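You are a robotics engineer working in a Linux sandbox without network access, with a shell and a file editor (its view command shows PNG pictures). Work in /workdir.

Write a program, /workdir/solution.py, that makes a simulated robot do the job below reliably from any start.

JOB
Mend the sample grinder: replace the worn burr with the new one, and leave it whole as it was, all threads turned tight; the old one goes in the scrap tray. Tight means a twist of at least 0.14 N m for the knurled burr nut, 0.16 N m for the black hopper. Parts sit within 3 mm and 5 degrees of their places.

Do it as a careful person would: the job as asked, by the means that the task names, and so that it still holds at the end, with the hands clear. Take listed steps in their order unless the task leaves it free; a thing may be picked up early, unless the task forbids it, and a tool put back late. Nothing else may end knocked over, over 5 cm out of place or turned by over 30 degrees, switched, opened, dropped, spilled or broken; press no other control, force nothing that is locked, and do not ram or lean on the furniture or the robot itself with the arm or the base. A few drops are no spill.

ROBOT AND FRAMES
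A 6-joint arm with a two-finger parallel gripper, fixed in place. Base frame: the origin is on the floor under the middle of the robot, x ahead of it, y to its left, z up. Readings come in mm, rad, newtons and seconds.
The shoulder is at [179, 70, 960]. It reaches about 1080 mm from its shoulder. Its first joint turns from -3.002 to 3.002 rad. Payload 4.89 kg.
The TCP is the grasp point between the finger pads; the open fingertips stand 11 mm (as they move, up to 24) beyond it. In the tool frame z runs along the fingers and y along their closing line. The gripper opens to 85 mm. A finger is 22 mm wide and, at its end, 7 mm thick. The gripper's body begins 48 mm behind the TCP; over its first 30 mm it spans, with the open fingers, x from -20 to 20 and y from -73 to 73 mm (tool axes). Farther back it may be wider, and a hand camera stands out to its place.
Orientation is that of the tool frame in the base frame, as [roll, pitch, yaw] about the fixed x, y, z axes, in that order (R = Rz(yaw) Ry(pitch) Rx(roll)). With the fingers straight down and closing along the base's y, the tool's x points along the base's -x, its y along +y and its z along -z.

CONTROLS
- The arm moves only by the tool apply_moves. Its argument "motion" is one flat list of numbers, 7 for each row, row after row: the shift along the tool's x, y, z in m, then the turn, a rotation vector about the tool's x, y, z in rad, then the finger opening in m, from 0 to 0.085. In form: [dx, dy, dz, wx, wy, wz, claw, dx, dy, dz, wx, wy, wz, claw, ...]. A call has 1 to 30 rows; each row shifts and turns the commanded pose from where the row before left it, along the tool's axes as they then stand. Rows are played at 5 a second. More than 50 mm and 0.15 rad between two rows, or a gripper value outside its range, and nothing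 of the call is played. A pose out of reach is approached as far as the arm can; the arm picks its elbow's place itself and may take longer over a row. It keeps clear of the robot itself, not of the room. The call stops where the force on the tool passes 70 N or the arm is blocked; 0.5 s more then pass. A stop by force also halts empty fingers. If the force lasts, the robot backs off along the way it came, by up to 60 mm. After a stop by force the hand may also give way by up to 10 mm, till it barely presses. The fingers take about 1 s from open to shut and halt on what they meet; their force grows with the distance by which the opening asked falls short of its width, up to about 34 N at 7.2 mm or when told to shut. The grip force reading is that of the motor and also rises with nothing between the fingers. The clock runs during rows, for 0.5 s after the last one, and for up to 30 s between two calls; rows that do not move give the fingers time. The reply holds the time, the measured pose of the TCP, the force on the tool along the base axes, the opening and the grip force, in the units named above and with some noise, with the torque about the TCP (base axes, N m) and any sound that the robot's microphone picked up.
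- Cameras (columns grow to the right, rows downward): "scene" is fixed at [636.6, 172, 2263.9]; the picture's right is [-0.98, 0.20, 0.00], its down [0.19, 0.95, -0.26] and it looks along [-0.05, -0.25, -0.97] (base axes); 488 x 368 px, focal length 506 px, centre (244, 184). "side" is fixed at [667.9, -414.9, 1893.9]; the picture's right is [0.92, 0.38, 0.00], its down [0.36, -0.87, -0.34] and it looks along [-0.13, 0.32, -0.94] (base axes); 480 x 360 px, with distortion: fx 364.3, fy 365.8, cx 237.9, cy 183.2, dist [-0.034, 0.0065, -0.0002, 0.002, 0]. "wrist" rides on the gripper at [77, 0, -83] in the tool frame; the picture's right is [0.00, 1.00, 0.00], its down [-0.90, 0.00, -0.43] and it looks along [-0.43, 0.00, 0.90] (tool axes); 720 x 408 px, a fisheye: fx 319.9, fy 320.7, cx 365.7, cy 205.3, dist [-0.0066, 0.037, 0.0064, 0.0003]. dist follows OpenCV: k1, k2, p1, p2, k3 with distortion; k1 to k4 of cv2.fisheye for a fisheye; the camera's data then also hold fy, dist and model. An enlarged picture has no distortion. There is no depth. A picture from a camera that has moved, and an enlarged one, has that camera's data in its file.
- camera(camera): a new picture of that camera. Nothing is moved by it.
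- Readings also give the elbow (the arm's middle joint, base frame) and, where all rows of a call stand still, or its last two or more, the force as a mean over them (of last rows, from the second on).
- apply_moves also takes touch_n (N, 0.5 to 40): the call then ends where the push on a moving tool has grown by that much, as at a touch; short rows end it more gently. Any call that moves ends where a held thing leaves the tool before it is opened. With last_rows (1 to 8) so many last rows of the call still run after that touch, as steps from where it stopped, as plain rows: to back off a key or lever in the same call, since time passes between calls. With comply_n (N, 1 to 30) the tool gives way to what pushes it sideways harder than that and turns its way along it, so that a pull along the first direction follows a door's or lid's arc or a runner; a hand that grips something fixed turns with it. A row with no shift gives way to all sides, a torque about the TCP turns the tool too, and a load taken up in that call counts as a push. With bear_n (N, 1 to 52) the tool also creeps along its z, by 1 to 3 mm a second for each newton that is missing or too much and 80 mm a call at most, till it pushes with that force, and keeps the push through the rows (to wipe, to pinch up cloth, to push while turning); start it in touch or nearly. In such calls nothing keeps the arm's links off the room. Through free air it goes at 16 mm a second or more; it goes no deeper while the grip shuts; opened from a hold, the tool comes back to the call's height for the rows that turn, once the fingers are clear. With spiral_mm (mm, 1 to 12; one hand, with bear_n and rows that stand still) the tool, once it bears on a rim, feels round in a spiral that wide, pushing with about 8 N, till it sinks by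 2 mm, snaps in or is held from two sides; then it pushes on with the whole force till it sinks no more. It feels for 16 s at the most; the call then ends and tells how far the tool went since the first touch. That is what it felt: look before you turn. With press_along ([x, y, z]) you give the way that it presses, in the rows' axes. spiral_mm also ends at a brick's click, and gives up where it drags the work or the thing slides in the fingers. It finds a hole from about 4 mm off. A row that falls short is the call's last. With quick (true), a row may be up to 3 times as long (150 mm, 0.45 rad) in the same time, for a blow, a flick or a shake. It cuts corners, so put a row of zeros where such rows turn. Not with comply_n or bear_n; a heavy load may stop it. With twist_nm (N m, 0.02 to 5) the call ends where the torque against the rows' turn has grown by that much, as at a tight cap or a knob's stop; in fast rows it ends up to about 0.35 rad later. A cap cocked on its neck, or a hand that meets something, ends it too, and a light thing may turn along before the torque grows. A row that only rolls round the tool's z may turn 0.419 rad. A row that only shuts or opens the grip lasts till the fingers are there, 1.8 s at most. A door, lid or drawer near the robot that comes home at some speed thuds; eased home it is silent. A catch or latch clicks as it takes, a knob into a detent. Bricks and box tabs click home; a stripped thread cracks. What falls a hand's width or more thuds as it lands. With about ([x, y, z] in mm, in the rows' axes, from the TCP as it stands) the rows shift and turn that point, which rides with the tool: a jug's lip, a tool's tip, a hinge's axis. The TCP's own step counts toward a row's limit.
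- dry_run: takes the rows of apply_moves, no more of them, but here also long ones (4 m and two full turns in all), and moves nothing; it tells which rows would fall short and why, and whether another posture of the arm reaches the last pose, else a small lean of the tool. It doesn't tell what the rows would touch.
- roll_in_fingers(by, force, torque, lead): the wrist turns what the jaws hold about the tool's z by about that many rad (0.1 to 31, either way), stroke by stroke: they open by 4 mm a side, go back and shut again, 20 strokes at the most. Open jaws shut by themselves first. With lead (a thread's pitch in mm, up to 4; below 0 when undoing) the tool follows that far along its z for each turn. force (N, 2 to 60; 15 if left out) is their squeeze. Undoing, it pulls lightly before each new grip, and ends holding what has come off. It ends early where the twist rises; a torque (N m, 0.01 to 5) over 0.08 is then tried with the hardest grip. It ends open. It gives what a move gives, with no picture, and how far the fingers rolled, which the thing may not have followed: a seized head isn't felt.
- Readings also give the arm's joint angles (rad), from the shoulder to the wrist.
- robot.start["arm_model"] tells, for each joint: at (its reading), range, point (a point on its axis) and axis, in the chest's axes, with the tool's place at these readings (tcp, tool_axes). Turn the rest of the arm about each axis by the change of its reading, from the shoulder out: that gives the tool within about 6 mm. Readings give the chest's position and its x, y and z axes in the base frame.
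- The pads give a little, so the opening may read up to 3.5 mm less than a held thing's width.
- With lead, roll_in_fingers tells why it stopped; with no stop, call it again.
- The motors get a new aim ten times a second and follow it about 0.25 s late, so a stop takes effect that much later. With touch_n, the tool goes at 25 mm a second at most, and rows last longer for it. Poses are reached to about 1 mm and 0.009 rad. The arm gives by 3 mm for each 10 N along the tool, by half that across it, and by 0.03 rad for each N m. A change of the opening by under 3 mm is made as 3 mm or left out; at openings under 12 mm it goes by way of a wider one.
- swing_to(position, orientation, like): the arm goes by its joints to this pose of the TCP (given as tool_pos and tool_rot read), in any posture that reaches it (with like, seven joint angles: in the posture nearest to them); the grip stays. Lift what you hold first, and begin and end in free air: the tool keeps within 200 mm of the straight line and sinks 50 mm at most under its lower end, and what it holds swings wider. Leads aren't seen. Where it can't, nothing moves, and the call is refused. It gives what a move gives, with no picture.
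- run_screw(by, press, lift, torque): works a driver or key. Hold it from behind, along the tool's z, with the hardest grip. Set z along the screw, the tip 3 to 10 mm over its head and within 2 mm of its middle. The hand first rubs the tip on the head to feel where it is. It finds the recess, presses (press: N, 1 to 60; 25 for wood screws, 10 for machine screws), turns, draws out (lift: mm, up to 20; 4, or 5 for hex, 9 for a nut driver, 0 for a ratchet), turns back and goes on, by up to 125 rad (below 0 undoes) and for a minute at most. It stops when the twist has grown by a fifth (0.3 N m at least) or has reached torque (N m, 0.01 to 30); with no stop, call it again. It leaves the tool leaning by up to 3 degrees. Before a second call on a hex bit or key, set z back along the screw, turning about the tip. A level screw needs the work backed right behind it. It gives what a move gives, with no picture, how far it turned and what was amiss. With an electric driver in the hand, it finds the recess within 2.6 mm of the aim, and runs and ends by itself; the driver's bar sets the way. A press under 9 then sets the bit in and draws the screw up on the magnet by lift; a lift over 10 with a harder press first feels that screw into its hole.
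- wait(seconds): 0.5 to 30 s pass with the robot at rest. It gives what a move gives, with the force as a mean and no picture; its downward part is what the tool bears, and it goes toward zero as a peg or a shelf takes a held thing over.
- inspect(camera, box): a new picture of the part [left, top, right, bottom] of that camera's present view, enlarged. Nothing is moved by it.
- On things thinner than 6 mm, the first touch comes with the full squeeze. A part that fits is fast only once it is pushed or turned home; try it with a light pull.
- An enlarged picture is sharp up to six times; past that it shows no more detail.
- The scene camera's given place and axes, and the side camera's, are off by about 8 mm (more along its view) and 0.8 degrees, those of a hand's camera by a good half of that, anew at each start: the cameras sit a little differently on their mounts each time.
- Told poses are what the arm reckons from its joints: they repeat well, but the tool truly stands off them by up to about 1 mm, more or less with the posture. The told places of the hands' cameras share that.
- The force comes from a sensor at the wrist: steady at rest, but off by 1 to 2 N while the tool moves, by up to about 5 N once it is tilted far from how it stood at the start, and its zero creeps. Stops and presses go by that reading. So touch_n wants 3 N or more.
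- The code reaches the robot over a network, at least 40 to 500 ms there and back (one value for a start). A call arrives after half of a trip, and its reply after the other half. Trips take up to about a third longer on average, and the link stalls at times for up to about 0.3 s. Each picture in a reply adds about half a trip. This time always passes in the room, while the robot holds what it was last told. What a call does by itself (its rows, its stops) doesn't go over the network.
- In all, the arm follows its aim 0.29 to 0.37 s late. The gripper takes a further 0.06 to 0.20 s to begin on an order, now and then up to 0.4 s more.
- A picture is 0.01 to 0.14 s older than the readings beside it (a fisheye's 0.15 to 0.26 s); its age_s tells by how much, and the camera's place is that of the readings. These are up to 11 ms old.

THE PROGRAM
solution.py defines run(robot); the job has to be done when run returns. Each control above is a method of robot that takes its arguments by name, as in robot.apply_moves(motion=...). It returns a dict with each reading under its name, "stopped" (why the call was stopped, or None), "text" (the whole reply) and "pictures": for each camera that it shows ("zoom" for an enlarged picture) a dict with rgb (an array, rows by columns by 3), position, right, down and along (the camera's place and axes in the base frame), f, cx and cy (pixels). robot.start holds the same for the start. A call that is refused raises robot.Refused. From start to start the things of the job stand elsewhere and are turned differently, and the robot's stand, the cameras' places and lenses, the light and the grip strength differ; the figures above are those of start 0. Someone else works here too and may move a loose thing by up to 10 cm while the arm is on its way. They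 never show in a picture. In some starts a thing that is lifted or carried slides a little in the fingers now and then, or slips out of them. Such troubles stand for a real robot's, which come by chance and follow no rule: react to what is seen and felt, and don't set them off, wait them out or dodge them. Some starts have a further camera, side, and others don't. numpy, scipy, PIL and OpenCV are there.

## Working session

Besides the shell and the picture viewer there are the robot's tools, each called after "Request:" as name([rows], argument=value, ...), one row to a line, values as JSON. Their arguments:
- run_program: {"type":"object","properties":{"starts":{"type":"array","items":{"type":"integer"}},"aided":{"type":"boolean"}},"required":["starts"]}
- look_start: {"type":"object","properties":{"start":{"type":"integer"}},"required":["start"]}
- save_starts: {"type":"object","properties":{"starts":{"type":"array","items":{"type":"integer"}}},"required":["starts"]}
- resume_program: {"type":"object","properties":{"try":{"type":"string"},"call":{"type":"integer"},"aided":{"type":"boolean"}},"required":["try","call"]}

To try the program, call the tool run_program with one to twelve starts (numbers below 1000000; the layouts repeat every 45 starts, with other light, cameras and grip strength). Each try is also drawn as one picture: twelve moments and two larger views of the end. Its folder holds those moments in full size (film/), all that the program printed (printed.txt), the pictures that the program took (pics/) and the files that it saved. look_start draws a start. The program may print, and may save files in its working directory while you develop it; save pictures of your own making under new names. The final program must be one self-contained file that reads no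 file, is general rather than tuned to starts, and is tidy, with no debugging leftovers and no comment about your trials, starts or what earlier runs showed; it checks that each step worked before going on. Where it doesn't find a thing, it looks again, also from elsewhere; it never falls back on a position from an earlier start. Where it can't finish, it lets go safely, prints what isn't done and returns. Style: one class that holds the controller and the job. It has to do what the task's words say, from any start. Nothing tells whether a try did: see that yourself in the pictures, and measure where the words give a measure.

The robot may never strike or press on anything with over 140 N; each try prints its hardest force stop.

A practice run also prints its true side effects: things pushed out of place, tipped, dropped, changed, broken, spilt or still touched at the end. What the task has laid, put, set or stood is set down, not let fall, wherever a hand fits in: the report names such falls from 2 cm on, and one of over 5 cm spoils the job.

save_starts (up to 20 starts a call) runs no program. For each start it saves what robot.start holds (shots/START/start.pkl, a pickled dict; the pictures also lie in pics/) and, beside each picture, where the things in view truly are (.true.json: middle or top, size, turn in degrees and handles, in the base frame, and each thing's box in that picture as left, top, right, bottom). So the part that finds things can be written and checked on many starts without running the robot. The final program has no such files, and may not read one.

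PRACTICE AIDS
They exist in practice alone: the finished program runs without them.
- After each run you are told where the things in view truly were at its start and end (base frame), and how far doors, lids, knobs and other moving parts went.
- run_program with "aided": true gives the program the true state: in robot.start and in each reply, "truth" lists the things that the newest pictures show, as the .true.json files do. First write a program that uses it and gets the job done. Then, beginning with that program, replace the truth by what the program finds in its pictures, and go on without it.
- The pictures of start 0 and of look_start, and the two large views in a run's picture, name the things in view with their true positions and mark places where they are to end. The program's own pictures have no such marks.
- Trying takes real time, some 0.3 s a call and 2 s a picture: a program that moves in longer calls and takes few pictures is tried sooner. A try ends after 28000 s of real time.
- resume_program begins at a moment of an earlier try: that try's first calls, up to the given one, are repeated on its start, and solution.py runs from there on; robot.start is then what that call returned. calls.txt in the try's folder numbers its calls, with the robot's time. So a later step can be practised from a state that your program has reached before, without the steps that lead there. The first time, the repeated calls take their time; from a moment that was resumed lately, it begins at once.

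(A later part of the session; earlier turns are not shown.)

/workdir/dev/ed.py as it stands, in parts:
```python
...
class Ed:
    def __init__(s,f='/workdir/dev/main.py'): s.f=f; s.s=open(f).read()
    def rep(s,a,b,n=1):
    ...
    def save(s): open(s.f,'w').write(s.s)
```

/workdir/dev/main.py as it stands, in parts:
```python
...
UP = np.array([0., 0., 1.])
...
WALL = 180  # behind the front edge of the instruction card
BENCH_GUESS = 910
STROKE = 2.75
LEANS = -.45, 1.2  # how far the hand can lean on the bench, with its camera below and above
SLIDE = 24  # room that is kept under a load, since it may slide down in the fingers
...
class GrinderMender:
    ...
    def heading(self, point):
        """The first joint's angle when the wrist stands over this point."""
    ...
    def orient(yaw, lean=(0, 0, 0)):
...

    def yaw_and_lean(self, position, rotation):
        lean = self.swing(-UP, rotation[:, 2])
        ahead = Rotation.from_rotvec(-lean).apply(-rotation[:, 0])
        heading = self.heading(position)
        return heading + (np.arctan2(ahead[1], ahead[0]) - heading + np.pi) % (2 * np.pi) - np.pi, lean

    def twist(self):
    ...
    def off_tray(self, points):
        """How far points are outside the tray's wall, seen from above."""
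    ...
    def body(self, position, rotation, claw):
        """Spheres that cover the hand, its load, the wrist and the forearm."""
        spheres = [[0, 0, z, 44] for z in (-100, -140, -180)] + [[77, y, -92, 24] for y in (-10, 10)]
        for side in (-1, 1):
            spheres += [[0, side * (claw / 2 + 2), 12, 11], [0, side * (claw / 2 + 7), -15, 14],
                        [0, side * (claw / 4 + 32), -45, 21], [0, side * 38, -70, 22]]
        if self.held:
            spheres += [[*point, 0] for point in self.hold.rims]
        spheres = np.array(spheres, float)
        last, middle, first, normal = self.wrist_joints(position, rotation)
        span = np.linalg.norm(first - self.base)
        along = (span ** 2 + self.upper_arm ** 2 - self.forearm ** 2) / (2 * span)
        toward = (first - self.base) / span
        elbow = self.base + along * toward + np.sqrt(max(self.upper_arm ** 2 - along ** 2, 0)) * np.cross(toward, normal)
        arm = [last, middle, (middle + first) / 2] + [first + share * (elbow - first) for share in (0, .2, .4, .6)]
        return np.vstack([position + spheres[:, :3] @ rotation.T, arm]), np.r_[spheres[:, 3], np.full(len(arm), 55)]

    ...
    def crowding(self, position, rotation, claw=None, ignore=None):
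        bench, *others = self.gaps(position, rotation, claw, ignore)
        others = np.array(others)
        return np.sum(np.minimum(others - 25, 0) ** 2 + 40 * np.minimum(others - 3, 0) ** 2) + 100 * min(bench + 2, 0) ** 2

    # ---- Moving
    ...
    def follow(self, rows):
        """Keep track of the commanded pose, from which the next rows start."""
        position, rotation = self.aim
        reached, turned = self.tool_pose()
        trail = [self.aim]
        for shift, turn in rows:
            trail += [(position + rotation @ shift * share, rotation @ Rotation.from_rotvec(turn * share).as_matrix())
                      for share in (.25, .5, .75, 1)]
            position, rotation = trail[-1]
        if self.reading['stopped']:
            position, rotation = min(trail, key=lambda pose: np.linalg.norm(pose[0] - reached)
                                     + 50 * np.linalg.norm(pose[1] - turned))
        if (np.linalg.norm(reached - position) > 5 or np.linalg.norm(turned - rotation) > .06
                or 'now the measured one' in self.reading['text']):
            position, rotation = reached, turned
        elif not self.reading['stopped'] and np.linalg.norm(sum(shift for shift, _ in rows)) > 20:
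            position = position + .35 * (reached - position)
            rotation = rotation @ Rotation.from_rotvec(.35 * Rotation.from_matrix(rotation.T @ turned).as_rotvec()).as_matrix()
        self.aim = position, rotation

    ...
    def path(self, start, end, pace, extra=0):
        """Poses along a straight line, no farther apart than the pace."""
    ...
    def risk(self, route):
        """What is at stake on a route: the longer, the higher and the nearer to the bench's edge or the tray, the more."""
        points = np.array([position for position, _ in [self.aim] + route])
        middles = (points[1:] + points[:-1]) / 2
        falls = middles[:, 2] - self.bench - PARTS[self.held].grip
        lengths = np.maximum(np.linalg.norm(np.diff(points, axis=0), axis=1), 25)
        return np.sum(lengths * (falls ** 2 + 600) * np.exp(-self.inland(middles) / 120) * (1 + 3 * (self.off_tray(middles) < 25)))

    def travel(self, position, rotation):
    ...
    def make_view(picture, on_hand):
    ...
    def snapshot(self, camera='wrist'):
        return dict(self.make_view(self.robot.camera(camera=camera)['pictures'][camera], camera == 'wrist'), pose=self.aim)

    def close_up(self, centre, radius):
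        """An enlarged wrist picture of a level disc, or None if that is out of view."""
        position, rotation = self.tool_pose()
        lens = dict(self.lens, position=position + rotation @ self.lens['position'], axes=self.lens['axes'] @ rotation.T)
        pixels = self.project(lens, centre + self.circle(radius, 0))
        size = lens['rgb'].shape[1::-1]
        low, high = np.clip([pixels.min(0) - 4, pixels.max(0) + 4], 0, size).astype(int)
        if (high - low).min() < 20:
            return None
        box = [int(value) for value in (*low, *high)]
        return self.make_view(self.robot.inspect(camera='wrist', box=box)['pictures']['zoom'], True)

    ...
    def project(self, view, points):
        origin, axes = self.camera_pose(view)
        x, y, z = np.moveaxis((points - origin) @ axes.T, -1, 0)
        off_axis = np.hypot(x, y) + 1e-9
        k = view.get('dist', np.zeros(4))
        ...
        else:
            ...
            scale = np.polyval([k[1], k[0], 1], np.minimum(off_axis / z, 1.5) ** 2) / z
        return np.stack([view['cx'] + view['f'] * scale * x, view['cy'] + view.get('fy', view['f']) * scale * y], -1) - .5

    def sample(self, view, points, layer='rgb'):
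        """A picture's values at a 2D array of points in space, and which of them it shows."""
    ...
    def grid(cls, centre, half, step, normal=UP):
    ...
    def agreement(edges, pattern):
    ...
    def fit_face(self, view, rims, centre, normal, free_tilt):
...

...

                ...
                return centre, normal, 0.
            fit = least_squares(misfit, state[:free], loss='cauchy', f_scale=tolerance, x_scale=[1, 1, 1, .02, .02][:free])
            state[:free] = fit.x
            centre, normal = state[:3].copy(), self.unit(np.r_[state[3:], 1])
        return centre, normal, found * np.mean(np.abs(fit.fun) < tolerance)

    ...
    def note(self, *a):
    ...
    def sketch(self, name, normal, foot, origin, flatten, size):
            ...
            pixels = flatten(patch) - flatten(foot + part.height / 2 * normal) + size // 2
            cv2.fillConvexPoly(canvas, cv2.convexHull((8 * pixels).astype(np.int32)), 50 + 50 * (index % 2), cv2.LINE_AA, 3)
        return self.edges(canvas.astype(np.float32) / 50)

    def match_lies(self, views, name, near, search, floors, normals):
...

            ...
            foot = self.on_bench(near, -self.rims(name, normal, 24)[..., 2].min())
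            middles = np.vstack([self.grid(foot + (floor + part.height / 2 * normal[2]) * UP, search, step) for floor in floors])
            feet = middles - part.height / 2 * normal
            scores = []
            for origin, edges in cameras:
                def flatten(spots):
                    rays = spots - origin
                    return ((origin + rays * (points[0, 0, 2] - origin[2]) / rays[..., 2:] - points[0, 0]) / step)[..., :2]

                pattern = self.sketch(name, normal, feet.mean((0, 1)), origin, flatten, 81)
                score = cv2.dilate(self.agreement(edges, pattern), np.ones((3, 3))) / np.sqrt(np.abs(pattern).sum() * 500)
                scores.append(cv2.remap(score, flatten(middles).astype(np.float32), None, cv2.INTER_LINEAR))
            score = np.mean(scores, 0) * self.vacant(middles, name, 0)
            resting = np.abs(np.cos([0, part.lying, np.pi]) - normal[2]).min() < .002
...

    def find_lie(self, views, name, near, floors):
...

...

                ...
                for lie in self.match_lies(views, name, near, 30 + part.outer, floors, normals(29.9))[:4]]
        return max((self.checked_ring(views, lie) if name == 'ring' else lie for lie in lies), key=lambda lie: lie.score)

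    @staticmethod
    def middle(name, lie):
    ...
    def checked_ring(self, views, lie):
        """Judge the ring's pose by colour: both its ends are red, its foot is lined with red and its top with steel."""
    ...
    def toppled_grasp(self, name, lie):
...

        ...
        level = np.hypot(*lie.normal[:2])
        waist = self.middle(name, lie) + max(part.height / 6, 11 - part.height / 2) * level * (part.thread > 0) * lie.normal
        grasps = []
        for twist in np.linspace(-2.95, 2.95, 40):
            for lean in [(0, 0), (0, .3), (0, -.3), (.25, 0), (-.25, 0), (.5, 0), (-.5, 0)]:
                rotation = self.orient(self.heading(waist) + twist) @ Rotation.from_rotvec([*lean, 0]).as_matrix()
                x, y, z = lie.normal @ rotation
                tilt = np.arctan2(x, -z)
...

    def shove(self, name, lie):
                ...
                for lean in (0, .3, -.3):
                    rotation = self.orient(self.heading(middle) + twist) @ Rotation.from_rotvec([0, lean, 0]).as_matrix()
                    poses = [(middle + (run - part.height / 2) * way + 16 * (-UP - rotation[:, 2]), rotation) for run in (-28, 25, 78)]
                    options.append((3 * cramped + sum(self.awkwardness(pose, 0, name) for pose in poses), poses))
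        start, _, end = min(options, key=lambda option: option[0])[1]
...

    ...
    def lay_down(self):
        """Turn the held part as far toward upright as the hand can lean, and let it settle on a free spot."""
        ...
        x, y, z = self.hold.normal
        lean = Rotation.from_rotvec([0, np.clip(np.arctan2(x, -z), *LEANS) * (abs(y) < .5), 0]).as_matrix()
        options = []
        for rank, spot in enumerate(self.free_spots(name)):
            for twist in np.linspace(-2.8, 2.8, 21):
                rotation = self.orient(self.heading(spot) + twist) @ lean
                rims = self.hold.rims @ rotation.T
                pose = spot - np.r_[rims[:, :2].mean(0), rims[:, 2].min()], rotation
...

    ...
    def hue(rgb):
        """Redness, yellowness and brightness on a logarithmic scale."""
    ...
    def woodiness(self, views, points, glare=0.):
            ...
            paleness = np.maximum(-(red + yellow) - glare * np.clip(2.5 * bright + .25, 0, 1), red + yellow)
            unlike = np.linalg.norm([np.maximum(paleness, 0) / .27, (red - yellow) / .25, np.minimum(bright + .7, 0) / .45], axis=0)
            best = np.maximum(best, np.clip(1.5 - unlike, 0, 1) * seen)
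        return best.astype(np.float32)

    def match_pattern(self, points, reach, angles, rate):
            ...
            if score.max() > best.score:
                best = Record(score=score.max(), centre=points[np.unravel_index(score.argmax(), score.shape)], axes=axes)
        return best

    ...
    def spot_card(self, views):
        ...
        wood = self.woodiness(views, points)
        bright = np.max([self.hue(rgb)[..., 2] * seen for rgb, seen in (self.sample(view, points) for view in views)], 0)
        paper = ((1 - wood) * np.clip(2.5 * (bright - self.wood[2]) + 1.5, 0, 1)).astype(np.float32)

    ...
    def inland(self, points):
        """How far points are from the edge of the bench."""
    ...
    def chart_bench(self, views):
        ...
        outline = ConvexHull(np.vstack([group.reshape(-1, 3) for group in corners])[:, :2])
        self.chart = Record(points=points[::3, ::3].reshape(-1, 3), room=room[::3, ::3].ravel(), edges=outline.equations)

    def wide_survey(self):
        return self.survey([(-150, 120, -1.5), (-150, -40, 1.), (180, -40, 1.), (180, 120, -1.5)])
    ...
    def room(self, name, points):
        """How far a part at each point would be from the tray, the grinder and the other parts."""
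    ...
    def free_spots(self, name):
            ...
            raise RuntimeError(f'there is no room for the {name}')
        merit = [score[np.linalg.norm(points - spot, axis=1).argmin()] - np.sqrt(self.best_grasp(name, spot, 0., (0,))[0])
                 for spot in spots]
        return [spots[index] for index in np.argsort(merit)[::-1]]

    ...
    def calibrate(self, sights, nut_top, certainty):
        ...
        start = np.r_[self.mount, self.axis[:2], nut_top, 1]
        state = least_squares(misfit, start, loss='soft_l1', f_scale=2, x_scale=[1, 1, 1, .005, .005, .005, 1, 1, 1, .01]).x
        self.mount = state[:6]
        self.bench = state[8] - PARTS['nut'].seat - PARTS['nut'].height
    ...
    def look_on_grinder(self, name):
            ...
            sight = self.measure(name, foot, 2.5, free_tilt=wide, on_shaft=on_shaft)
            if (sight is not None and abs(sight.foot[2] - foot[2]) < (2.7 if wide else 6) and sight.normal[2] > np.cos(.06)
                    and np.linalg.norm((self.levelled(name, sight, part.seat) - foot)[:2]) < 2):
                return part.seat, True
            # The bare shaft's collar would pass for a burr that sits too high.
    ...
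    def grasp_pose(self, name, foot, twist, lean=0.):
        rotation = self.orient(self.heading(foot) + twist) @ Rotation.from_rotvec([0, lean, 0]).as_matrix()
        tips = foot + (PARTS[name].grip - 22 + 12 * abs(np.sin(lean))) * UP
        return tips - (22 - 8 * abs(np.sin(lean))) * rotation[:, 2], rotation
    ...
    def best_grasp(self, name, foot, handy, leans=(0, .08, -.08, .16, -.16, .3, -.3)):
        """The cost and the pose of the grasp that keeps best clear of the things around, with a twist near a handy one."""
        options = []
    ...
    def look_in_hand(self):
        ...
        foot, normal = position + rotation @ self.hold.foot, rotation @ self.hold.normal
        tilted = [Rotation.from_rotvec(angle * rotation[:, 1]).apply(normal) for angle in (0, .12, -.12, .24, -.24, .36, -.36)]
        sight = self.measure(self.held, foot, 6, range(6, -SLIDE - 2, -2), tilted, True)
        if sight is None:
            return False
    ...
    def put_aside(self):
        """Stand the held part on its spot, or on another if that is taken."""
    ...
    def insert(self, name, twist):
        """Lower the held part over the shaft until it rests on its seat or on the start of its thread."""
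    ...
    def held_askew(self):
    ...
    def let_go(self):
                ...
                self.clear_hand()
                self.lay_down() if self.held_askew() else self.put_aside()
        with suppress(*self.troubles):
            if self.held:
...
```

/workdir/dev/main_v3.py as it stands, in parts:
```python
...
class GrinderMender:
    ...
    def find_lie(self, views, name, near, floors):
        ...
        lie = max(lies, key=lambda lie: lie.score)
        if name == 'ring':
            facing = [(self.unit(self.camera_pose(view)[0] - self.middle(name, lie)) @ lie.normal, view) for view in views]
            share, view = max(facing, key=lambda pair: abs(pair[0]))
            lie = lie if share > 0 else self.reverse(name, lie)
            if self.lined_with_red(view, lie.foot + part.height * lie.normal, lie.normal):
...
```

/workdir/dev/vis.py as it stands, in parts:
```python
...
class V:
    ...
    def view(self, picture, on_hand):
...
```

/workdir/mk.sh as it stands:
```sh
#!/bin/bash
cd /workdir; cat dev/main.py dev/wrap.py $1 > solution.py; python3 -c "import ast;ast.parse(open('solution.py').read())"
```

```bash
cd /workdir && cat > dev/tidy1.py <<'EOF'
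import sys; sys.path.insert(0,'/workdir/dev')
from ed import Ed
e=Ed()
e.rep("""BENCH_GUESS = 910
STROKE = 2.75
""","""BENCH_GUESS = 910  # only aims the first look; the height is then measured
STROKE = 2.75  # the greatest twist, either way, when turning a thread
""")
e.rep("""        elbow = self.base + along * toward + np.sqrt(max(self.upper_arm ** 2 - along ** 2, 0)) * np.cross(toward, normal)
""","""        across = np.sqrt(max(self.upper_arm ** 2 - along ** 2, 0))
        elbow = self.base + along * toward + across * np.cross(toward, normal)
""")
e.rep("""        return np.sum(np.minimum(others - 25, 0) ** 2 + 40 * np.minimum(others - 3, 0) ** 2) + 100 * min(bench + 2, 0) ** 2
""","""        nearness = np.minimum(others - 25, 0) ** 2 + 40 * np.minimum(others - 3, 0) ** 2
        return nearness.sum() + 100 * min(bench + 2, 0) ** 2
""")
e.rep("""            position = position + .35 * (reached - position)
            rotation = rotation @ Rotation.from_rotvec(.35 * Rotation.from_matrix(rotation.T @ turned).as_rotvec()).as_matrix()
""","""            drift = Rotation.from_matrix(rotation.T @ turned).as_rotvec()
            position = position + .35 * (reached - position)
            rotation = rotation @ Rotation.from_rotvec(.35 * drift).as_matrix()
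""")
e.rep('''"""What is at stake on a route: the longer, the higher and the nearer to the bench's edge or the tray, the more."""''',
      '''"""What is at stake on a route: more if it is long, high, or near the bench's edge or the tray."""''')
e.rep("""        return np.sum(lengths * (falls ** 2 + 600) * np.exp(-self.inland(middles) / 120) * (1 + 3 * (self.off_tray(middles) < 25)))
""","""        exposure = np.exp(-self.inland(middles) / 120) * (1 + 3 * (self.off_tray(middles) < 25))
        return np.sum(lengths * (falls ** 2 + 600) * exposure)
""")
e.rep("""        return dict(self.make_view(self.robot.camera(camera=camera)['pictures'][camera], camera == 'wrist'), pose=self.aim)
""","""        picture = self.robot.camera(camera=camera)['pictures'][camera]
        return dict(self.make_view(picture, camera == 'wrist'), pose=self.aim)
""")
e.rep("""        lens = dict(self.lens, position=position + rotation @ self.lens['position'], axes=self.lens['axes'] @ rotation.T)
""","""        lens = dict(self.lens, position=position + rotation @ self.lens['position'],
                    axes=self.lens['axes'] @ rotation.T)
""")
e.rep("""        return np.stack([view['cx'] + view['f'] * scale * x, view['cy'] + view.get('fy', view['f']) * scale * y], -1) - .5
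""","""        fx, fy = view['f'], view.get('fy', view['f'])
        return np.stack([view['cx'] + fx * scale * x, view['cy'] + fy * scale * y], -1) - .5
""")
e.rep("""            fit = least_squares(misfit, state[:free], loss='cauchy', f_scale=tolerance, x_scale=[1, 1, 1, .02, .02][:free])
""","""            fit = least_squares(misfit, state[:free], loss='cauchy', f_scale=tolerance,
                                x_scale=[1, 1, 1, .02, .02][:free])
""")
e.rep("""            cv2.fillConvexPoly(canvas, cv2.convexHull((8 * pixels).astype(np.int32)), 50 + 50 * (index % 2), cv2.LINE_AA, 3)
""","""            outline = cv2.convexHull((8 * pixels).astype(np.int32))
            cv2.fillConvexPoly(canvas, outline, 50 + 50 * (index % 2), cv2.LINE_AA, 3)
""")
e.rep("""            middles = np.vstack([self.grid(foot + (floor + part.height / 2 * normal[2]) * UP, search, step) for floor in floors])
""","""            middles = np.vstack([self.grid(foot + (floor + part.height / 2 * normal[2]) * UP, search, step)
                                 for floor in floors])
""")
e.rep("""                    return ((origin + rays * (points[0, 0, 2] - origin[2]) / rays[..., 2:] - points[0, 0]) / step)[..., :2]
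""","""                    hits = origin + rays * (points[0, 0, 2] - origin[2]) / rays[..., 2:]
                    return (hits - points[0, 0])[..., :2] / step
""")
e.rep("""                score = cv2.dilate(self.agreement(edges, pattern), np.ones((3, 3))) / np.sqrt(np.abs(pattern).sum() * 500)
""","""                score = cv2.dilate(self.agreement(edges, pattern), np.ones((3, 3)))
                score = score / np.sqrt(np.abs(pattern).sum() * 500)
""")
e.rep("""        return max((self.checked_ring(views, lie) if name == 'ring' else lie for lie in lies), key=lambda lie: lie.score)
""","""        if name == 'ring':
            lies = [self.checked_ring(views, lie) for lie in lies]
        return max(lies, key=lambda lie: lie.score)
""")
e.rep("""        waist = self.middle(name, lie) + max(part.height / 6, 11 - part.height / 2) * level * (part.thread > 0) * lie.normal
""","""        off_middle = max(part.height / 6, 11 - part.height / 2) * level * (part.thread > 0)
        waist = self.middle(name, lie) + off_middle * lie.normal
""")
e.rep("""                    rotation = self.orient(self.heading(middle) + twist) @ Rotation.from_rotvec([0, lean, 0]).as_matrix()
                    poses = [(middle + (run - part.height / 2) * way + 16 * (-UP - rotation[:, 2]), rotation) for run in (-28, 25, 78)]
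""","""                    rotation = self.leaning(middle, twist, (0, lean))
                    poses = [(middle + (run - part.height / 2) * way + 16 * (-UP - rotation[:, 2]), rotation)
                             for run in (-28, 25, 78)]
""")
e.rep("""                rotation = self.orient(self.heading(waist) + twist) @ Rotation.from_rotvec([*lean, 0]).as_matrix()
""","""                rotation = self.leaning(waist, twist, lean)
""")
e.rep("""        rotation = self.orient(self.heading(foot) + twist) @ Rotation.from_rotvec([0, lean, 0]).as_matrix()
""","""        rotation = self.leaning(foot, twist, (0, lean))
""")
e.rep("""        lean = Rotation.from_rotvec([0, np.clip(np.arctan2(x, -z), *LEANS) * (abs(y) < .5), 0]).as_matrix()
""","""        lean = np.clip(np.arctan2(x, -z), *LEANS) * (abs(y) < .5)
""")
e.rep("""                rotation = self.orient(self.heading(spot) + twist) @ lean
""","""                rotation = self.leaning(spot, twist, (0, lean))
""")
e.rep("""    def yaw_and_lean(self, position, rotation):
""","""    def leaning(self, point, twist, lean):
        \"\"\"The tool's orientation over a point with a twist, leaned about its own x and y.\"\"\"
        return self.orient(self.heading(point) + twist) @ Rotation.from_rotvec([*lean, 0]).as_matrix()

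    def yaw_and_lean(self, position, rotation):
""")
e.rep("""            unlike = np.linalg.norm([np.maximum(paleness, 0) / .27, (red - yellow) / .25, np.minimum(bright + .7, 0) / .45], axis=0)
""","""            darkness = np.minimum(bright + .7, 0)
            unlike = np.linalg.norm([np.maximum(paleness, 0) / .27, (red - yellow) / .25, darkness / .45], axis=0)
""")
e.rep("""                best = Record(score=score.max(), centre=points[np.unravel_index(score.argmax(), score.shape)], axes=axes)
""","""                centre = points[np.unravel_index(score.argmax(), score.shape)]
                best = Record(score=score.max(), centre=centre, axes=axes)
""")
e.rep("""        bright = np.max([self.hue(rgb)[..., 2] * seen for rgb, seen in (self.sample(view, points) for view in views)], 0)
""","""        samples = [self.sample(view, points) for view in views]
        bright = np.max([self.hue(rgb)[..., 2] * seen for rgb, seen in samples], 0)
""")
e.rep("""        self.chart = Record(points=points[::3, ::3].reshape(-1, 3), room=room[::3, ::3].ravel(), edges=outline.equations)
""","""        self.chart = Record(points=points[::3, ::3].reshape(-1, 3), room=room[::3, ::3].ravel(),
                            edges=outline.equations)
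""")
e.rep("""        merit = [score[np.linalg.norm(points - spot, axis=1).argmin()] - np.sqrt(self.best_grasp(name, spot, 0., (0,))[0])
                 for spot in spots]
""","""        merit = [score[np.linalg.norm(points - spot, axis=1).argmin()]
                 - np.sqrt(self.best_grasp(name, spot, 0., (0,))[0]) for spot in spots]
""")
e.rep("""        state = least_squares(misfit, start, loss='soft_l1', f_scale=2, x_scale=[1, 1, 1, .005, .005, .005, 1, 1, 1, .01]).x
""","""        scales = [1, 1, 1, .005, .005, .005, 1, 1, 1, .01]
        state = least_squares(misfit, start, loss='soft_l1', f_scale=2, x_scale=scales).x
""")
e.rep("""            if (sight is not None and abs(sight.foot[2] - foot[2]) < (2.7 if wide else 6) and sight.normal[2] > np.cos(.06)
                    and np.linalg.norm""","""            if (sight is not None and abs(sight.foot[2] - foot[2]) < (2.7 if wide else 6)
                    and sight.normal[2] > np.cos(.06)
                    and np.linalg.norm""")
e.rep('''"""The cost and the pose of the grasp that keeps best clear of the things around, with a twist near a handy one."""''',
      '''"""The cost and pose of the grasp that keeps best clear of the things around, near a handy twist."""''')
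e.rep("""        tilted = [Rotation.from_rotvec(angle * rotation[:, 1]).apply(normal) for angle in (0, .12, -.12, .24, -.24, .36, -.36)]
""","""        tilted = [Rotation.from_rotvec(angle * rotation[:, 1]).apply(normal)
                  for angle in (0, .12, -.12, .24, -.24, .36, -.36)]
""")
e.rep("""                self.lay_down() if self.held_askew() else self.put_aside()
""","""                if self.held_askew():
                    self.lay_down()
                else:
                    self.put_aside()
""")
e.save()
EOF
python3 dev/tidy1.py && awk 'length>120{print NR": "length": "$0}' dev/main.py
cat > final.sh <<'EOF'
#!/bin/bash
# dev/main.py without the logging hooks -> solution.py
cd /workdir; python3 - <<'PY'
import re,ast
s=open('dev/main.py').read()
s=re.sub(r'    def note(_lie)?\(self, \*a\):\n        pass\n\n','',s)
s=re.sub(r' +self\.note(_lie)?\(.*\n','',s)
assert 'note' not in s
ast.parse(s); open('solution.py','w').write(s)
PY
EOF
chmod +x final.sh; ./final.sh; diff dev/main.py solution.py; cp dev/main.py dev/main_v7.py; ./mk.sh
```

```text
552d551
<         self.note(name, roundness, quality, view, centre, normal)
558,560d556
<     def note(self, *a):
<         pass
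< 
690d685
<             self.note_lie(name, near, floors, views, lie)
696,698d690
<     def note_lie(self, *a):
<         pass
< 
864d855
<         self.note('tray', tray.score)
1026d1016
<                 self.note('bare', np.percentile(cv2.blur(bare, (9, 9)), 2))
1354d1343
<             self.note('torque', torque)
1368d1356
<                 self.note('stop at', self.stack[name] - part.seat)
```

Request:
run_program(starts=[75,76,106,107,108,109,110,111,112,113,114,115], aided=true)

```text
start 75: the program ran to its end; ended at 674 s after 333 calls; force stops 0; side effects: none; picture: runs/032_start75/film.png
truly, at the start (base frame, mm): sample grinder middle [238.0, -616.0, 999.0], turned 152.0 degrees; new burr middle [167.0, -480.0, 922.0], turned 108.0 degrees; red cutting ring middle [228.0, -636.0, 1061.0], turned 152.0 degrees; knurled burr nut middle [228.0, -636.0, 1084.0], turned 152.0 degrees; black hopper middle [228.0, -636.0, 1088.0], turned 152.0 degrees; worn burr middle [228.0, -636.0, 1065.0], turned 152.0 degrees; scrap top [409.0, -754.0, 914.0], turned 150.0 degrees; grinder leaflet middle [132.0, -810.0, 1043.0], turned 135.0 degrees
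truly, at the end (base frame, mm): sample grinder middle [238.0, -616.0, 999.0], turned 152.0 degrees; new burr middle [228.0, -636.0, 1065.0], turned 105.0 degrees; red cutting ring middle [227.0, -636.0, 1061.0], turned 152.0 degrees; knurled burr nut middle [228.0, -636.0, 1084.0], turned 35.0 degrees; black hopper middle [228.0, -636.0, 1089.0], turned 31.0 degrees; worn burr middle [411.0, -755.0, 926.0], turned -91.0 degrees; scrap top [409.0, -754.0, 914.0], turned 150.0 degrees; scrap tray middle [409.0, -754.0, 921.0], turned 150.0 degrees; grinder leaflet middle [132.0, -810.0, 1043.0], turned 135.0 degrees; tea towel middle [552.0, -1005.0, 911.0], its own corners [[519.0, -748.0, 911.0], [304.0, -959.0, 911.0], [583.0, -1250.0, 911.0], [797.0, -1039.0, 911.0]], 100% lying open; top sink unit drawer middle [406.0, -790.0, 777.0], slid to 0.0 (shut 0.0, open 475.0)
truly, parts that move: top sink unit drawer slides from 0 (shut) to 475 (open) mm: 0 at the start, 0 to 0 on the way, 0 at the end; second sink unit drawer slides from 0 (shut) to 475 (open) mm: 0 at the start, 0 to 0 on the way, 0 at the end
Setback: the new burr slipped out of the fingers.
The grinder is mended.

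start 76: the program ran to its end; ended at 677 s after 321 calls; force stops 0; side effects: none; picture: runs/032_start76/film.png
truly, at the start (base frame, mm): sample grinder middle [770.0, -284.0, 999.0], turned -178.0 degrees; new burr middle [652.0, -231.0, 922.0], turned -126.0 degrees; red cutting ring middle [771.0, -306.0, 1061.0], turned -178.0 degrees; knurled burr nut middle [771.0, -306.0, 1084.0], turned -178.0 degrees; black hopper middle [771.0, -306.0, 1088.0], turned -178.0 degrees; worn burr middle [771.0, -306.0, 1065.0], turned -178.0 degrees; scrap top [927.0, -227.0, 914.0], turned 157.0 degrees
truly, at the end (base frame, mm): sample grinder middle [770.0, -284.0, 999.0], turned -178.0 degrees; new burr middle [771.0, -306.0, 1065.0], turned -118.0 degrees; red cutting ring middle [770.0, -306.0, 1061.0], turned 139.0 degrees; knurled burr nut middle [771.0, -306.0, 1084.0], turned 117.0 degrees; black hopper middle [771.0, -306.0, 1089.0], turned 60.0 degrees; worn burr middle [927.0, -227.0, 926.0], turned 124.0 degrees; scrap top [927.0, -227.0, 914.0], turned 157.0 degrees; scrap tray middle [927.0, -227.0, 921.0], turned 157.0 degrees; grinder leaflet middle [825.0, -556.0, 1043.0], turned 179.0 degrees; top sink unit drawer middle [996.0, -322.0, 777.0], slid to 0.0 (shut 0.0, open 475.0); tea towel middle [1251.0, -370.0, 911.0], its own corners [[1046.0, -212.0, 911.0], [1043.0, -513.0, 911.0], [1446.0, -522.0, 911.0], [1448.0, -221.0, 911.0]], 100% lying open
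truly, parts that move: top sink unit drawer slides from 0 (shut) to 475 (open) mm: 0 at the start, 0 to 0 on the way, 0 at the end; second sink unit drawer slides from 0 (shut) to 475 (open) mm: 0 at the start, 0 to 0 on the way, 0 at the end
Setback: the new burr is no longer where it was.
Setback: the ring does not go on.
The grinder is mended.

start 106: the program ran to its end; ended at 654 s after 323 calls; force stops 0; side effects: none; picture: runs/032_start106/film.png
truly, at the start (base frame, mm): sample grinder middle [536.0, -299.0, 999.0], turned 171.0 degrees; new burr middle [458.0, -159.0, 922.0], turned -133.0 degrees; red cutting ring middle [532.0, -322.0, 1061.0], turned 171.0 degrees; knurled burr nut middle [532.0, -322.0, 1084.0], turned 171.0 degrees; black hopper middle [532.0, -322.0, 1088.0], turned 171.0 degrees; worn burr middle [532.0, -322.0, 1065.0], turned 171.0 degrees; scrap top [697.0, -181.0, 914.0], turned 176.0 degrees
truly, at the end (base frame, mm): sample grinder middle [537.0, -300.0, 999.0], turned 170.0 degrees; new burr middle [533.0, -322.0, 1065.0], turned -139.0 degrees; red cutting ring middle [533.0, -323.0, 1061.0], turned -130.0 degrees; knurled burr nut middle [533.0, -322.0, 1084.0], turned 43.0 degrees; black hopper middle [533.0, -322.0, 1089.0], turned 44.0 degrees; worn burr middle [697.0, -181.0, 926.0], turned 155.0 degrees; scrap top [697.0, -181.0, 914.0], turned 176.0 degrees; scrap tray middle [697.0, -181.0, 921.0], turned 176.0 degrees; grinder leaflet middle [586.0, -549.0, 1043.0], turned 180.0 degrees; top sink unit drawer middle [796.0, -322.0, 777.0], slid to 0.0 (shut 0.0, open 475.0)
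truly, parts that move: top sink unit drawer slides from 0 (shut) to 475 (open) mm: 0 at the start, 0 to 0 on the way, 0 at the end; second sink unit drawer slides from 0 (shut) to 475 (open) mm: 0 at the start, 0 to 0 on the way, 0 at the end
Setback: the ring does not go on.
The grinder is mended.

start 107: the program ran to its end; ended at 626 s after 317 calls; force stops 0; side effects: none; picture: runs/032_start107/film.png
truly, at the start (base frame, mm): sample grinder middle [637.0, -320.0, 999.0], turned 158.0 degrees; new burr middle [737.0, -148.0, 922.0], turned 81.0 degrees; red cutting ring middle [629.0, -341.0, 1061.0], turned 158.0 degrees; knurled burr nut middle [629.0, -341.0, 1084.0], turned 158.0 degrees; black hopper middle [629.0, -341.0, 1088.0], turned 158.0 degrees; scrap top [828.0, -260.0, 914.0], turned -151.0 degrees
truly, at the end (base frame, mm): sample grinder middle [637.0, -320.0, 999.0], turned 158.0 degrees; new burr middle [629.0, -341.0, 1065.0], turned 62.0 degrees; red cutting ring middle [629.0, -341.0, 1061.0], turned 20.0 degrees; knurled burr nut middle [629.0, -341.0, 1084.0], turned -124.0 degrees; black hopper middle [629.0, -341.0, 1089.0], turned 59.0 degrees; worn burr middle [829.0, -262.0, 926.0], turned 172.0 degrees; scrap top [828.0, -260.0, 914.0], turned -151.0 degrees; scrap tray middle [828.0, -260.0, 921.0], turned -151.0 degrees; grinder leaflet middle [704.0, -552.0, 1043.0], turned -176.0 degrees; top sink unit drawer middle [896.0, -322.0, 777.0], slid to 0.0 (shut 0.0, open 475.0); tea towel middle [1151.0, -370.0, 911.0], its own corners [[946.0, -212.0, 911.0], [943.0, -513.0, 911.0], [1346.0, -522.0, 911.0], [1348.0, -221.0, 911.0]], 100% lying open
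truly, parts that move: top sink unit drawer slides from 0 (shut) to 475 (open) mm: 0 at the start, 0 to 0 on the way, 0 at the end; second sink unit drawer slides from 0 (shut) to 475 (open) mm: 0 at the start, 0 to 0 on the way, 0 at the end
Setback: the hopper is no longer where it was.
The grinder is mended.

start 108: the program ran to its end; ended at 677 s after 313 calls; force stops 0; side effects: none; picture: runs/032_start108/film.png
truly, at the start (base frame, mm): sample grinder middle [658.0, -249.0, 999.0], turned -179.0 degrees; new burr middle [654.0, -79.0, 922.0], turned -89.0 degrees; red cutting ring middle [658.0, -272.0, 1061.0], turned -179.0 degrees; knurled burr nut middle [658.0, -272.0, 1084.0], turned -179.0 degrees; black hopper middle [658.0, -272.0, 1088.0], turned -179.0 degrees; worn burr middle [658.0, -272.0, 1065.0], turned -179.0 degrees; scrap top [811.0, -248.0, 914.0], turned 147.0 degrees
truly, at the end (base frame, mm): sample grinder middle [658.0, -249.0, 999.0], turned -179.0 degrees; new burr middle [659.0, -272.0, 1065.0], turned -109.0 degrees; red cutting ring middle [659.0, -272.0, 1061.0], turned 180.0 degrees; knurled burr nut middle [658.0, -272.0, 1084.0], turned 57.0 degrees; black hopper middle [658.0, -272.0, 1089.0], turned 10.0 degrees; worn burr middle [810.0, -247.0, 926.0], turned 69.0 degrees; scrap top [811.0, -248.0, 914.0], turned 147.0 degrees; scrap tray middle [811.0, -248.0, 921.0], turned 147.0 degrees; grinder leaflet middle [653.0, -518.0, 1043.0], turned 178.0 degrees; tea towel middle [1101.0, -320.0, 911.0], its own corners [[896.0, -162.0, 911.0], [893.0, -463.0, 911.0], [1296.0, -472.0, 911.0], [1298.0, -171.0, 911.0]], 100% lying open; top sink unit drawer middle [846.0, -272.0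, 777.0], slid to 0.0 (shut 0.0, open 475.0)
truly, parts that move: top sink unit drawer slides from 0 (shut) to 475 (open) mm: 0 at the start, 0 to 0 on the way, 0 at the end; second sink unit drawer slides from 0 (shut) to 475 (open) mm: 0 at the start, 0 to 0 on the way, 0 at the end
The grinder is mended.

start 109: the program ran to its end; ended at 717 s after 324 calls; force stops 0; side effects: none; picture: runs/032_start109/film.png
truly, at the start (base frame, mm): sample grinder middle [659.0, -352.0, 999.0], turned 171.0 degrees; new burr middle [825.0, -490.0, 922.0], turned -162.0 degrees; red cutting ring middle [655.0, -375.0, 1061.0], turned 171.0 degrees; knurled burr nut middle [655.0, -375.0, 1084.0], turned 171.0 degrees; black hopper middle [655.0, -375.0, 1088.0], turned 171.0 degrees; worn burr middle [655.0, -375.0, 1065.0], turned 171.0 degrees; scrap top [869.0, -330.0, 914.0], turned 178.0 degrees
truly, at the end (base frame, mm): sample grinder middle [659.0, -352.0, 999.0], turned 171.0 degrees; new burr middle [656.0, -374.0, 1065.0], turned -166.0 degrees; black hopper middle [655.0, -374.0, 1089.0], turned 2.0 degrees; worn burr middle [871.0, -330.0, 926.0], turned 151.0 degrees; scrap top [869.0, -330.0, 914.0], turned 178.0 degrees; scrap tray middle [869.0, -330.0, 921.0], turned 178.0 degrees; grinder leaflet middle [755.0, -657.0, 1043.0], turned 177.0 degrees; top sink unit drawer middle [946.0, -422.0, 777.0], slid to 0.0 (shut 0.0, open 475.0); tea towel middle [1201.0, -470.0, 911.0], its own corners [[996.0, -312.0, 911.0], [993.0, -613.0, 911.0], [1396.0, -622.0, 911.0], [1398.0, -321.0, 911.0]], 100% lying open
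truly, parts that move: top sink unit drawer slides from 0 (shut) to 475 (open) mm: 0 at the start, 0 to 0 on the way, 0 at the end; second sink unit drawer slides from 0 (shut) to 475 (open) mm: 0 at the start, 0 to 0 on the way, 0 at the end
The grinder is mended.

start 110: the program ran to its end; ended at 614 s after 326 calls; force stops 0; side effects: none; picture: runs/032_start110/film.png
truly, at the start (base frame, mm): sample grinder middle [536.0, -262.0, 999.0], turned -180.0 degrees; new burr middle [723.0, -283.0, 922.0], turned 172.0 degrees; red cutting ring middle [537.0, -284.0, 1061.0], turned -180.0 degrees; knurled burr nut middle [537.0, -284.0, 1084.0], turned -180.0 degrees; black hopper middle [537.0, -284.0, 1088.0], turned -180.0 degrees; scrap top [693.0, -140.0, 914.0], turned -148.0 degrees
truly, at the end (base frame, mm): sample grinder middle [537.0, -262.0, 999.0], turned -180.0 degrees; new burr middle [537.0, -284.0, 1065.0], turned 157.0 degrees; knurled burr nut middle [537.0, -284.0, 1084.0], turned 50.0 degrees; black hopper middle [537.0, -284.0, 1089.0], turned -12.0 degrees; worn burr middle [695.0, -139.0, 926.0], turned -159.0 degrees; scrap top [693.0, -140.0, 914.0], turned -148.0 degrees; scrap tray middle [693.0, -140.0, 921.0], turned -148.0 degrees; grinder leaflet middle [630.0, -481.0, 1043.0], turned 179.0 degrees; top sink unit drawer middle [846.0, -272.0, 777.0], slid to 0.0 (shut 0.0, open 475.0)
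truly, parts that move: top sink unit drawer slides from 0 (shut) to 475 (open) mm: 0 at the start, 0 to 0 on the way, 0 at the end; second sink unit drawer slides from 0 (shut) to 475 (open) mm: 0 at the start, 0 to 0 on the way, 0 at the end
The grinder is mended.

start 111: the program ran to its end; ended at 672 s after 327 calls; force stops 0; side effects: none; picture: runs/032_start111/film.png
truly, at the start (base frame, mm): sample grinder middle [485.0, -331.0, 999.0], turned 152.0 degrees; new burr middle [569.0, -132.0, 922.0], turned 39.0 degrees; red cutting ring middle [474.0, -351.0, 1061.0], turned 152.0 degrees; knurled burr nut middle [474.0, -351.0, 1084.0], turned 152.0 degrees; black hopper middle [474.0, -351.0, 1088.0], turned 152.0 degrees; scrap top [768.0, -323.0, 914.0], turned 68.0 degrees
truly, at the end (base frame, mm): sample grinder middle [485.0, -331.0, 999.0], turned 152.0 degrees; new burr middle [474.0, -351.0, 1065.0], turned 15.0 degrees; red cutting ring middle [474.0, -351.0, 1061.0], turned 152.0 degrees; knurled burr nut middle [474.0, -351.0, 1084.0], turned -132.0 degrees; black hopper middle [474.0, -351.0, 1089.0], turned -38.0 degrees; worn burr middle [769.0, -323.0, 926.0], turned 156.0 degrees; scrap top [768.0, -323.0, 914.0], turned 68.0 degrees; scrap tray middle [768.0, -323.0, 921.0], turned 68.0 degrees; grinder leaflet middle [628.0, -545.0, 1043.0], turned 180.0 degrees; tea towel middle [1051.0, -370.0, 911.0], its own corners [[846.0, -212.0, 911.0], [843.0, -513.0, 911.0], [1246.0, -522.0, 911.0], [1248.0, -221.0, 911.0]], 100% lying open; top sink unit drawer middle [796.0, -322.0, 777.0], slid to 0.0 (shut 0.0, open 475.0)
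truly, parts that move: top sink unit drawer slides from 0 (shut) to 475 (open) mm: 0 at the start, 0 to 0 on the way, 0 at the end; second sink unit drawer slides from 0 (shut) to 475 (open) mm: 0 at the start, 0 to 0 on the way, 0 at the end
The grinder is mended.

start 112: the program ran to its end; ended at 709 s after 343 calls; force stops 1, the hardest at 78 N; side effects: none; picture: runs/032_start112/film.png
truly, at the start (base frame, mm): sample grinder middle [704.0, -246.0, 999.0], turned -169.0 degrees; new burr middle [854.0, -36.0, 922.0], turned 78.0 degrees; red cutting ring middle [709.0, -268.0, 1061.0], turned -169.0 degrees; knurled burr nut middle [709.0, -268.0, 1084.0], turned -169.0 degrees; black hopper middle [709.0, -268.0, 1088.0], turned -169.0 degrees; worn burr middle [709.0, -268.0, 1065.0], turned -169.0 degrees; scrap top [918.0, -190.0, 914.0], turned 53.0 degrees
truly, at the end (base frame, mm): sample grinder middle [704.0, -246.0, 999.0], turned -169.0 degrees; new burr middle [708.0, -267.0, 1065.0], turned 58.0 degrees; red cutting ring middle [709.0, -268.0, 1061.0], turned -173.0 degrees; black hopper middle [709.0, -268.0, 1089.0], turned -45.0 degrees; worn burr middle [920.0, -190.0, 926.0], turned -140.0 degrees; scrap top [919.0, -191.0, 914.0], turned 54.0 degrees; scrap tray middle [919.0, -191.0, 921.0], turned 54.0 degrees; grinder leaflet middle [779.0, -451.0, 1043.0], turned 180.0 degrees; top sink unit drawer middle [996.0, -222.0, 777.0], slid to 0.0 (shut 0.0, open 475.0); tea towel middle [1251.0, -270.0, 911.0], its own corners [[1046.0, -112.0, 911.0], [1043.0, -413.0, 911.0], [1446.0, -422.0, 911.0], [1448.0, -121.0, 911.0]], 100% lying open
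truly, parts that move: top sink unit drawer slides from 0 (shut) to 475 (open) mm: 0 at the start, 0 to 0 on the way, 0 at the end; second sink unit drawer slides from 0 (shut) to 475 (open) mm: 0 at the start, 0 to 0 on the way, 0 at the end
Setback: the new burr is no longer where it was.
Setback: stopped in row 20: the force on the tool passed its limit at 78 N (the readings are from after the stop); the commanded pose is now the measured one.
Setback: the fingers met something on their way to the nut.
The grinder is mended.

start 113: the program ran to its end; ended at 645 s after 301 calls; force stops 0; side effects: none; picture: runs/032_start113/film.png
truly, at the start (base frame, mm): sample grinder middle [684.0, -245.0, 999.0], turned -180.0 degrees; new burr middle [559.0, -226.0, 922.0], turned 87.0 degrees; red cutting ring middle [684.0, -268.0, 1061.0], turned -180.0 degrees; knurled burr nut middle [684.0, -268.0, 1084.0], turned -180.0 degrees; black hopper middle [684.0, -268.0, 1088.0], turned -180.0 degrees; worn burr middle [684.0, -268.0, 1065.0], turned -180.0 degrees; scrap top [897.0, -260.0, 914.0], turned 15.0 degrees
truly, at the end (base frame, mm): sample grinder middle [684.0, -245.0, 999.0], turned -180.0 degrees; new burr middle [685.0, -268.0, 1065.0], turned 93.0 degrees; red cutting ring middle [684.0, -268.0, 1061.0], turned -179.0 degrees; knurled burr nut middle [684.0, -268.0, 1084.0], turned 167.0 degrees; black hopper middle [684.0, -268.0, 1089.0], turned 54.0 degrees; worn burr middle [897.0, -261.0, 926.0], turned 172.0 degrees; scrap top [897.0, -260.0, 914.0], turned 15.0 degrees; scrap tray middle [897.0, -260.0, 921.0], turned 15.0 degrees; top sink unit drawer middle [946.0, -372.0, 777.0], slid to 0.0 (shut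 0.0, open 475.0); grinder leaflet middle [776.0, -624.0, 1043.0], turned 178.0 degrees; tea towel middle [1201.0, -420.0, 911.0], its own corners [[996.0, -262.0, 911.0], [993.0, -563.0, 911.0], [1396.0, -572.0, 911.0], [1398.0, -271.0, 911.0]], 100% lying open
truly, parts that move: top sink unit drawer slides from 0 (shut) to 475 (open) mm: 0 at the start, 0 to 0 on the way, 0 at the end; second sink unit drawer slides from 0 (shut) to 475 (open) mm: 0 at the start, 0 to 0 on the way, 0 at the end
The grinder is mended.

start 114: the program ran to its end; ended at 603 s after 309 calls; force stops 0; side effects: none; picture: runs/032_start114/film.png
truly, at the start (base frame, mm): sample grinder middle [613.0, -286.0, 999.0], turned -151.0 degrees; new burr middle [703.0, -120.0, 922.0], turned 169.0 degrees; red cutting ring middle [624.0, -306.0, 1061.0], turned -151.0 degrees; knurled burr nut middle [624.0, -306.0, 1084.0], turned -151.0 degrees; black hopper middle [624.0, -306.0, 1088.0], turned -151.0 degrees; worn burr middle [624.0, -306.0, 1065.0], turned -151.0 degrees; scrap top [810.0, -179.0, 914.0], turned 176.0 degrees
truly, at the end (base frame, mm): sample grinder middle [613.0, -286.0, 999.0], turned -151.0 degrees; new burr middle [624.0, -306.0, 1065.0], turned 148.0 degrees; red cutting ring middle [624.0, -306.0, 1061.0], turned -151.0 degrees; knurled burr nut middle [624.0, -306.0, 1084.0], turned -164.0 degrees; black hopper middle [624.0, -306.0, 1089.0], turned 71.0 degrees; worn burr middle [811.0, -181.0, 926.0], turned -166.0 degrees; scrap top [810.0, -179.0, 914.0], turned 176.0 degrees; scrap tray middle [810.0, -179.0, 921.0], turned 176.0 degrees; tea towel middle [1101.0, -320.0, 911.0], its own corners [[896.0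, -162.0, 911.0], [893.0, -463.0, 911.0], [1296.0, -472.0, 911.0], [1298.0, -171.0, 911.0]], 100% lying open; top sink unit drawer middle [846.0, -272.0, 777.0], slid to 0.0 (shut 0.0, open 475.0); grinder leaflet middle [663.0, -518.0, 1043.0], turned -179.0 degrees
truly, parts that move: top sink unit drawer slides from 0 (shut) to 475 (open) mm: 0 at the start, 0 to 0 on the way, 0 at the end; second sink unit drawer slides from 0 (shut) to 475 (open) mm: 0 at the start, 0 to 0 on the way, 0 at the end
The grinder is mended.

start 115: the program ran to its end; ended at 612 s after 317 calls; force stops 0; side effects: none; picture: runs/032_start115/film.png
truly, at the start (base frame, mm): sample grinder middle [553.0, -407.0, 999.0], turned 170.0 degrees; new burr middle [469.0, -252.0, 922.0], turned 154.0 degrees; red cutting ring middle [549.0, -430.0, 1061.0], turned 170.0 degrees; knurled burr nut middle [549.0, -430.0, 1084.0], turned 170.0 degrees; black hopper middle [549.0, -430.0, 1088.0], turned 170.0 degrees; worn burr middle [549.0, -430.0, 1065.0], turned 170.0 degrees; scrap top [658.0, -201.0, 914.0], turned 175.0 degrees
truly, at the end (base frame, mm): sample grinder middle [553.0, -407.0, 999.0], turned 170.0 degrees; new burr middle [549.0, -430.0, 1065.0], turned 141.0 degrees; red cutting ring middle [549.0, -430.0, 1061.0], turned 147.0 degrees; knurled burr nut middle [549.0, -430.0, 1084.0], turned 62.0 degrees; black hopper middle [549.0, -430.0, 1089.0], turned 75.0 degrees; worn burr middle [654.0, -193.0, 926.0], turned 158.0 degrees; scrap top [655.0, -191.0, 914.0], turned -180.0 degrees; scrap tray middle [655.0, -191.0, 921.0], turned -180.0 degrees; top sink unit drawer middle [796.0, -372.0, 777.0], slid to 0.0 (shut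 0.0, open 475.0)
truly, parts that move: top sink unit drawer slides from 0 (shut) to 475 (open) mm: 0 at the start, 0 to 0 on the way, 0 at the end; second sink unit drawer slides from 0 (shut) to 475 (open) mm: 0 at the start, 0 to 0 on the way, 0 at the end
The grinder is mended.
```

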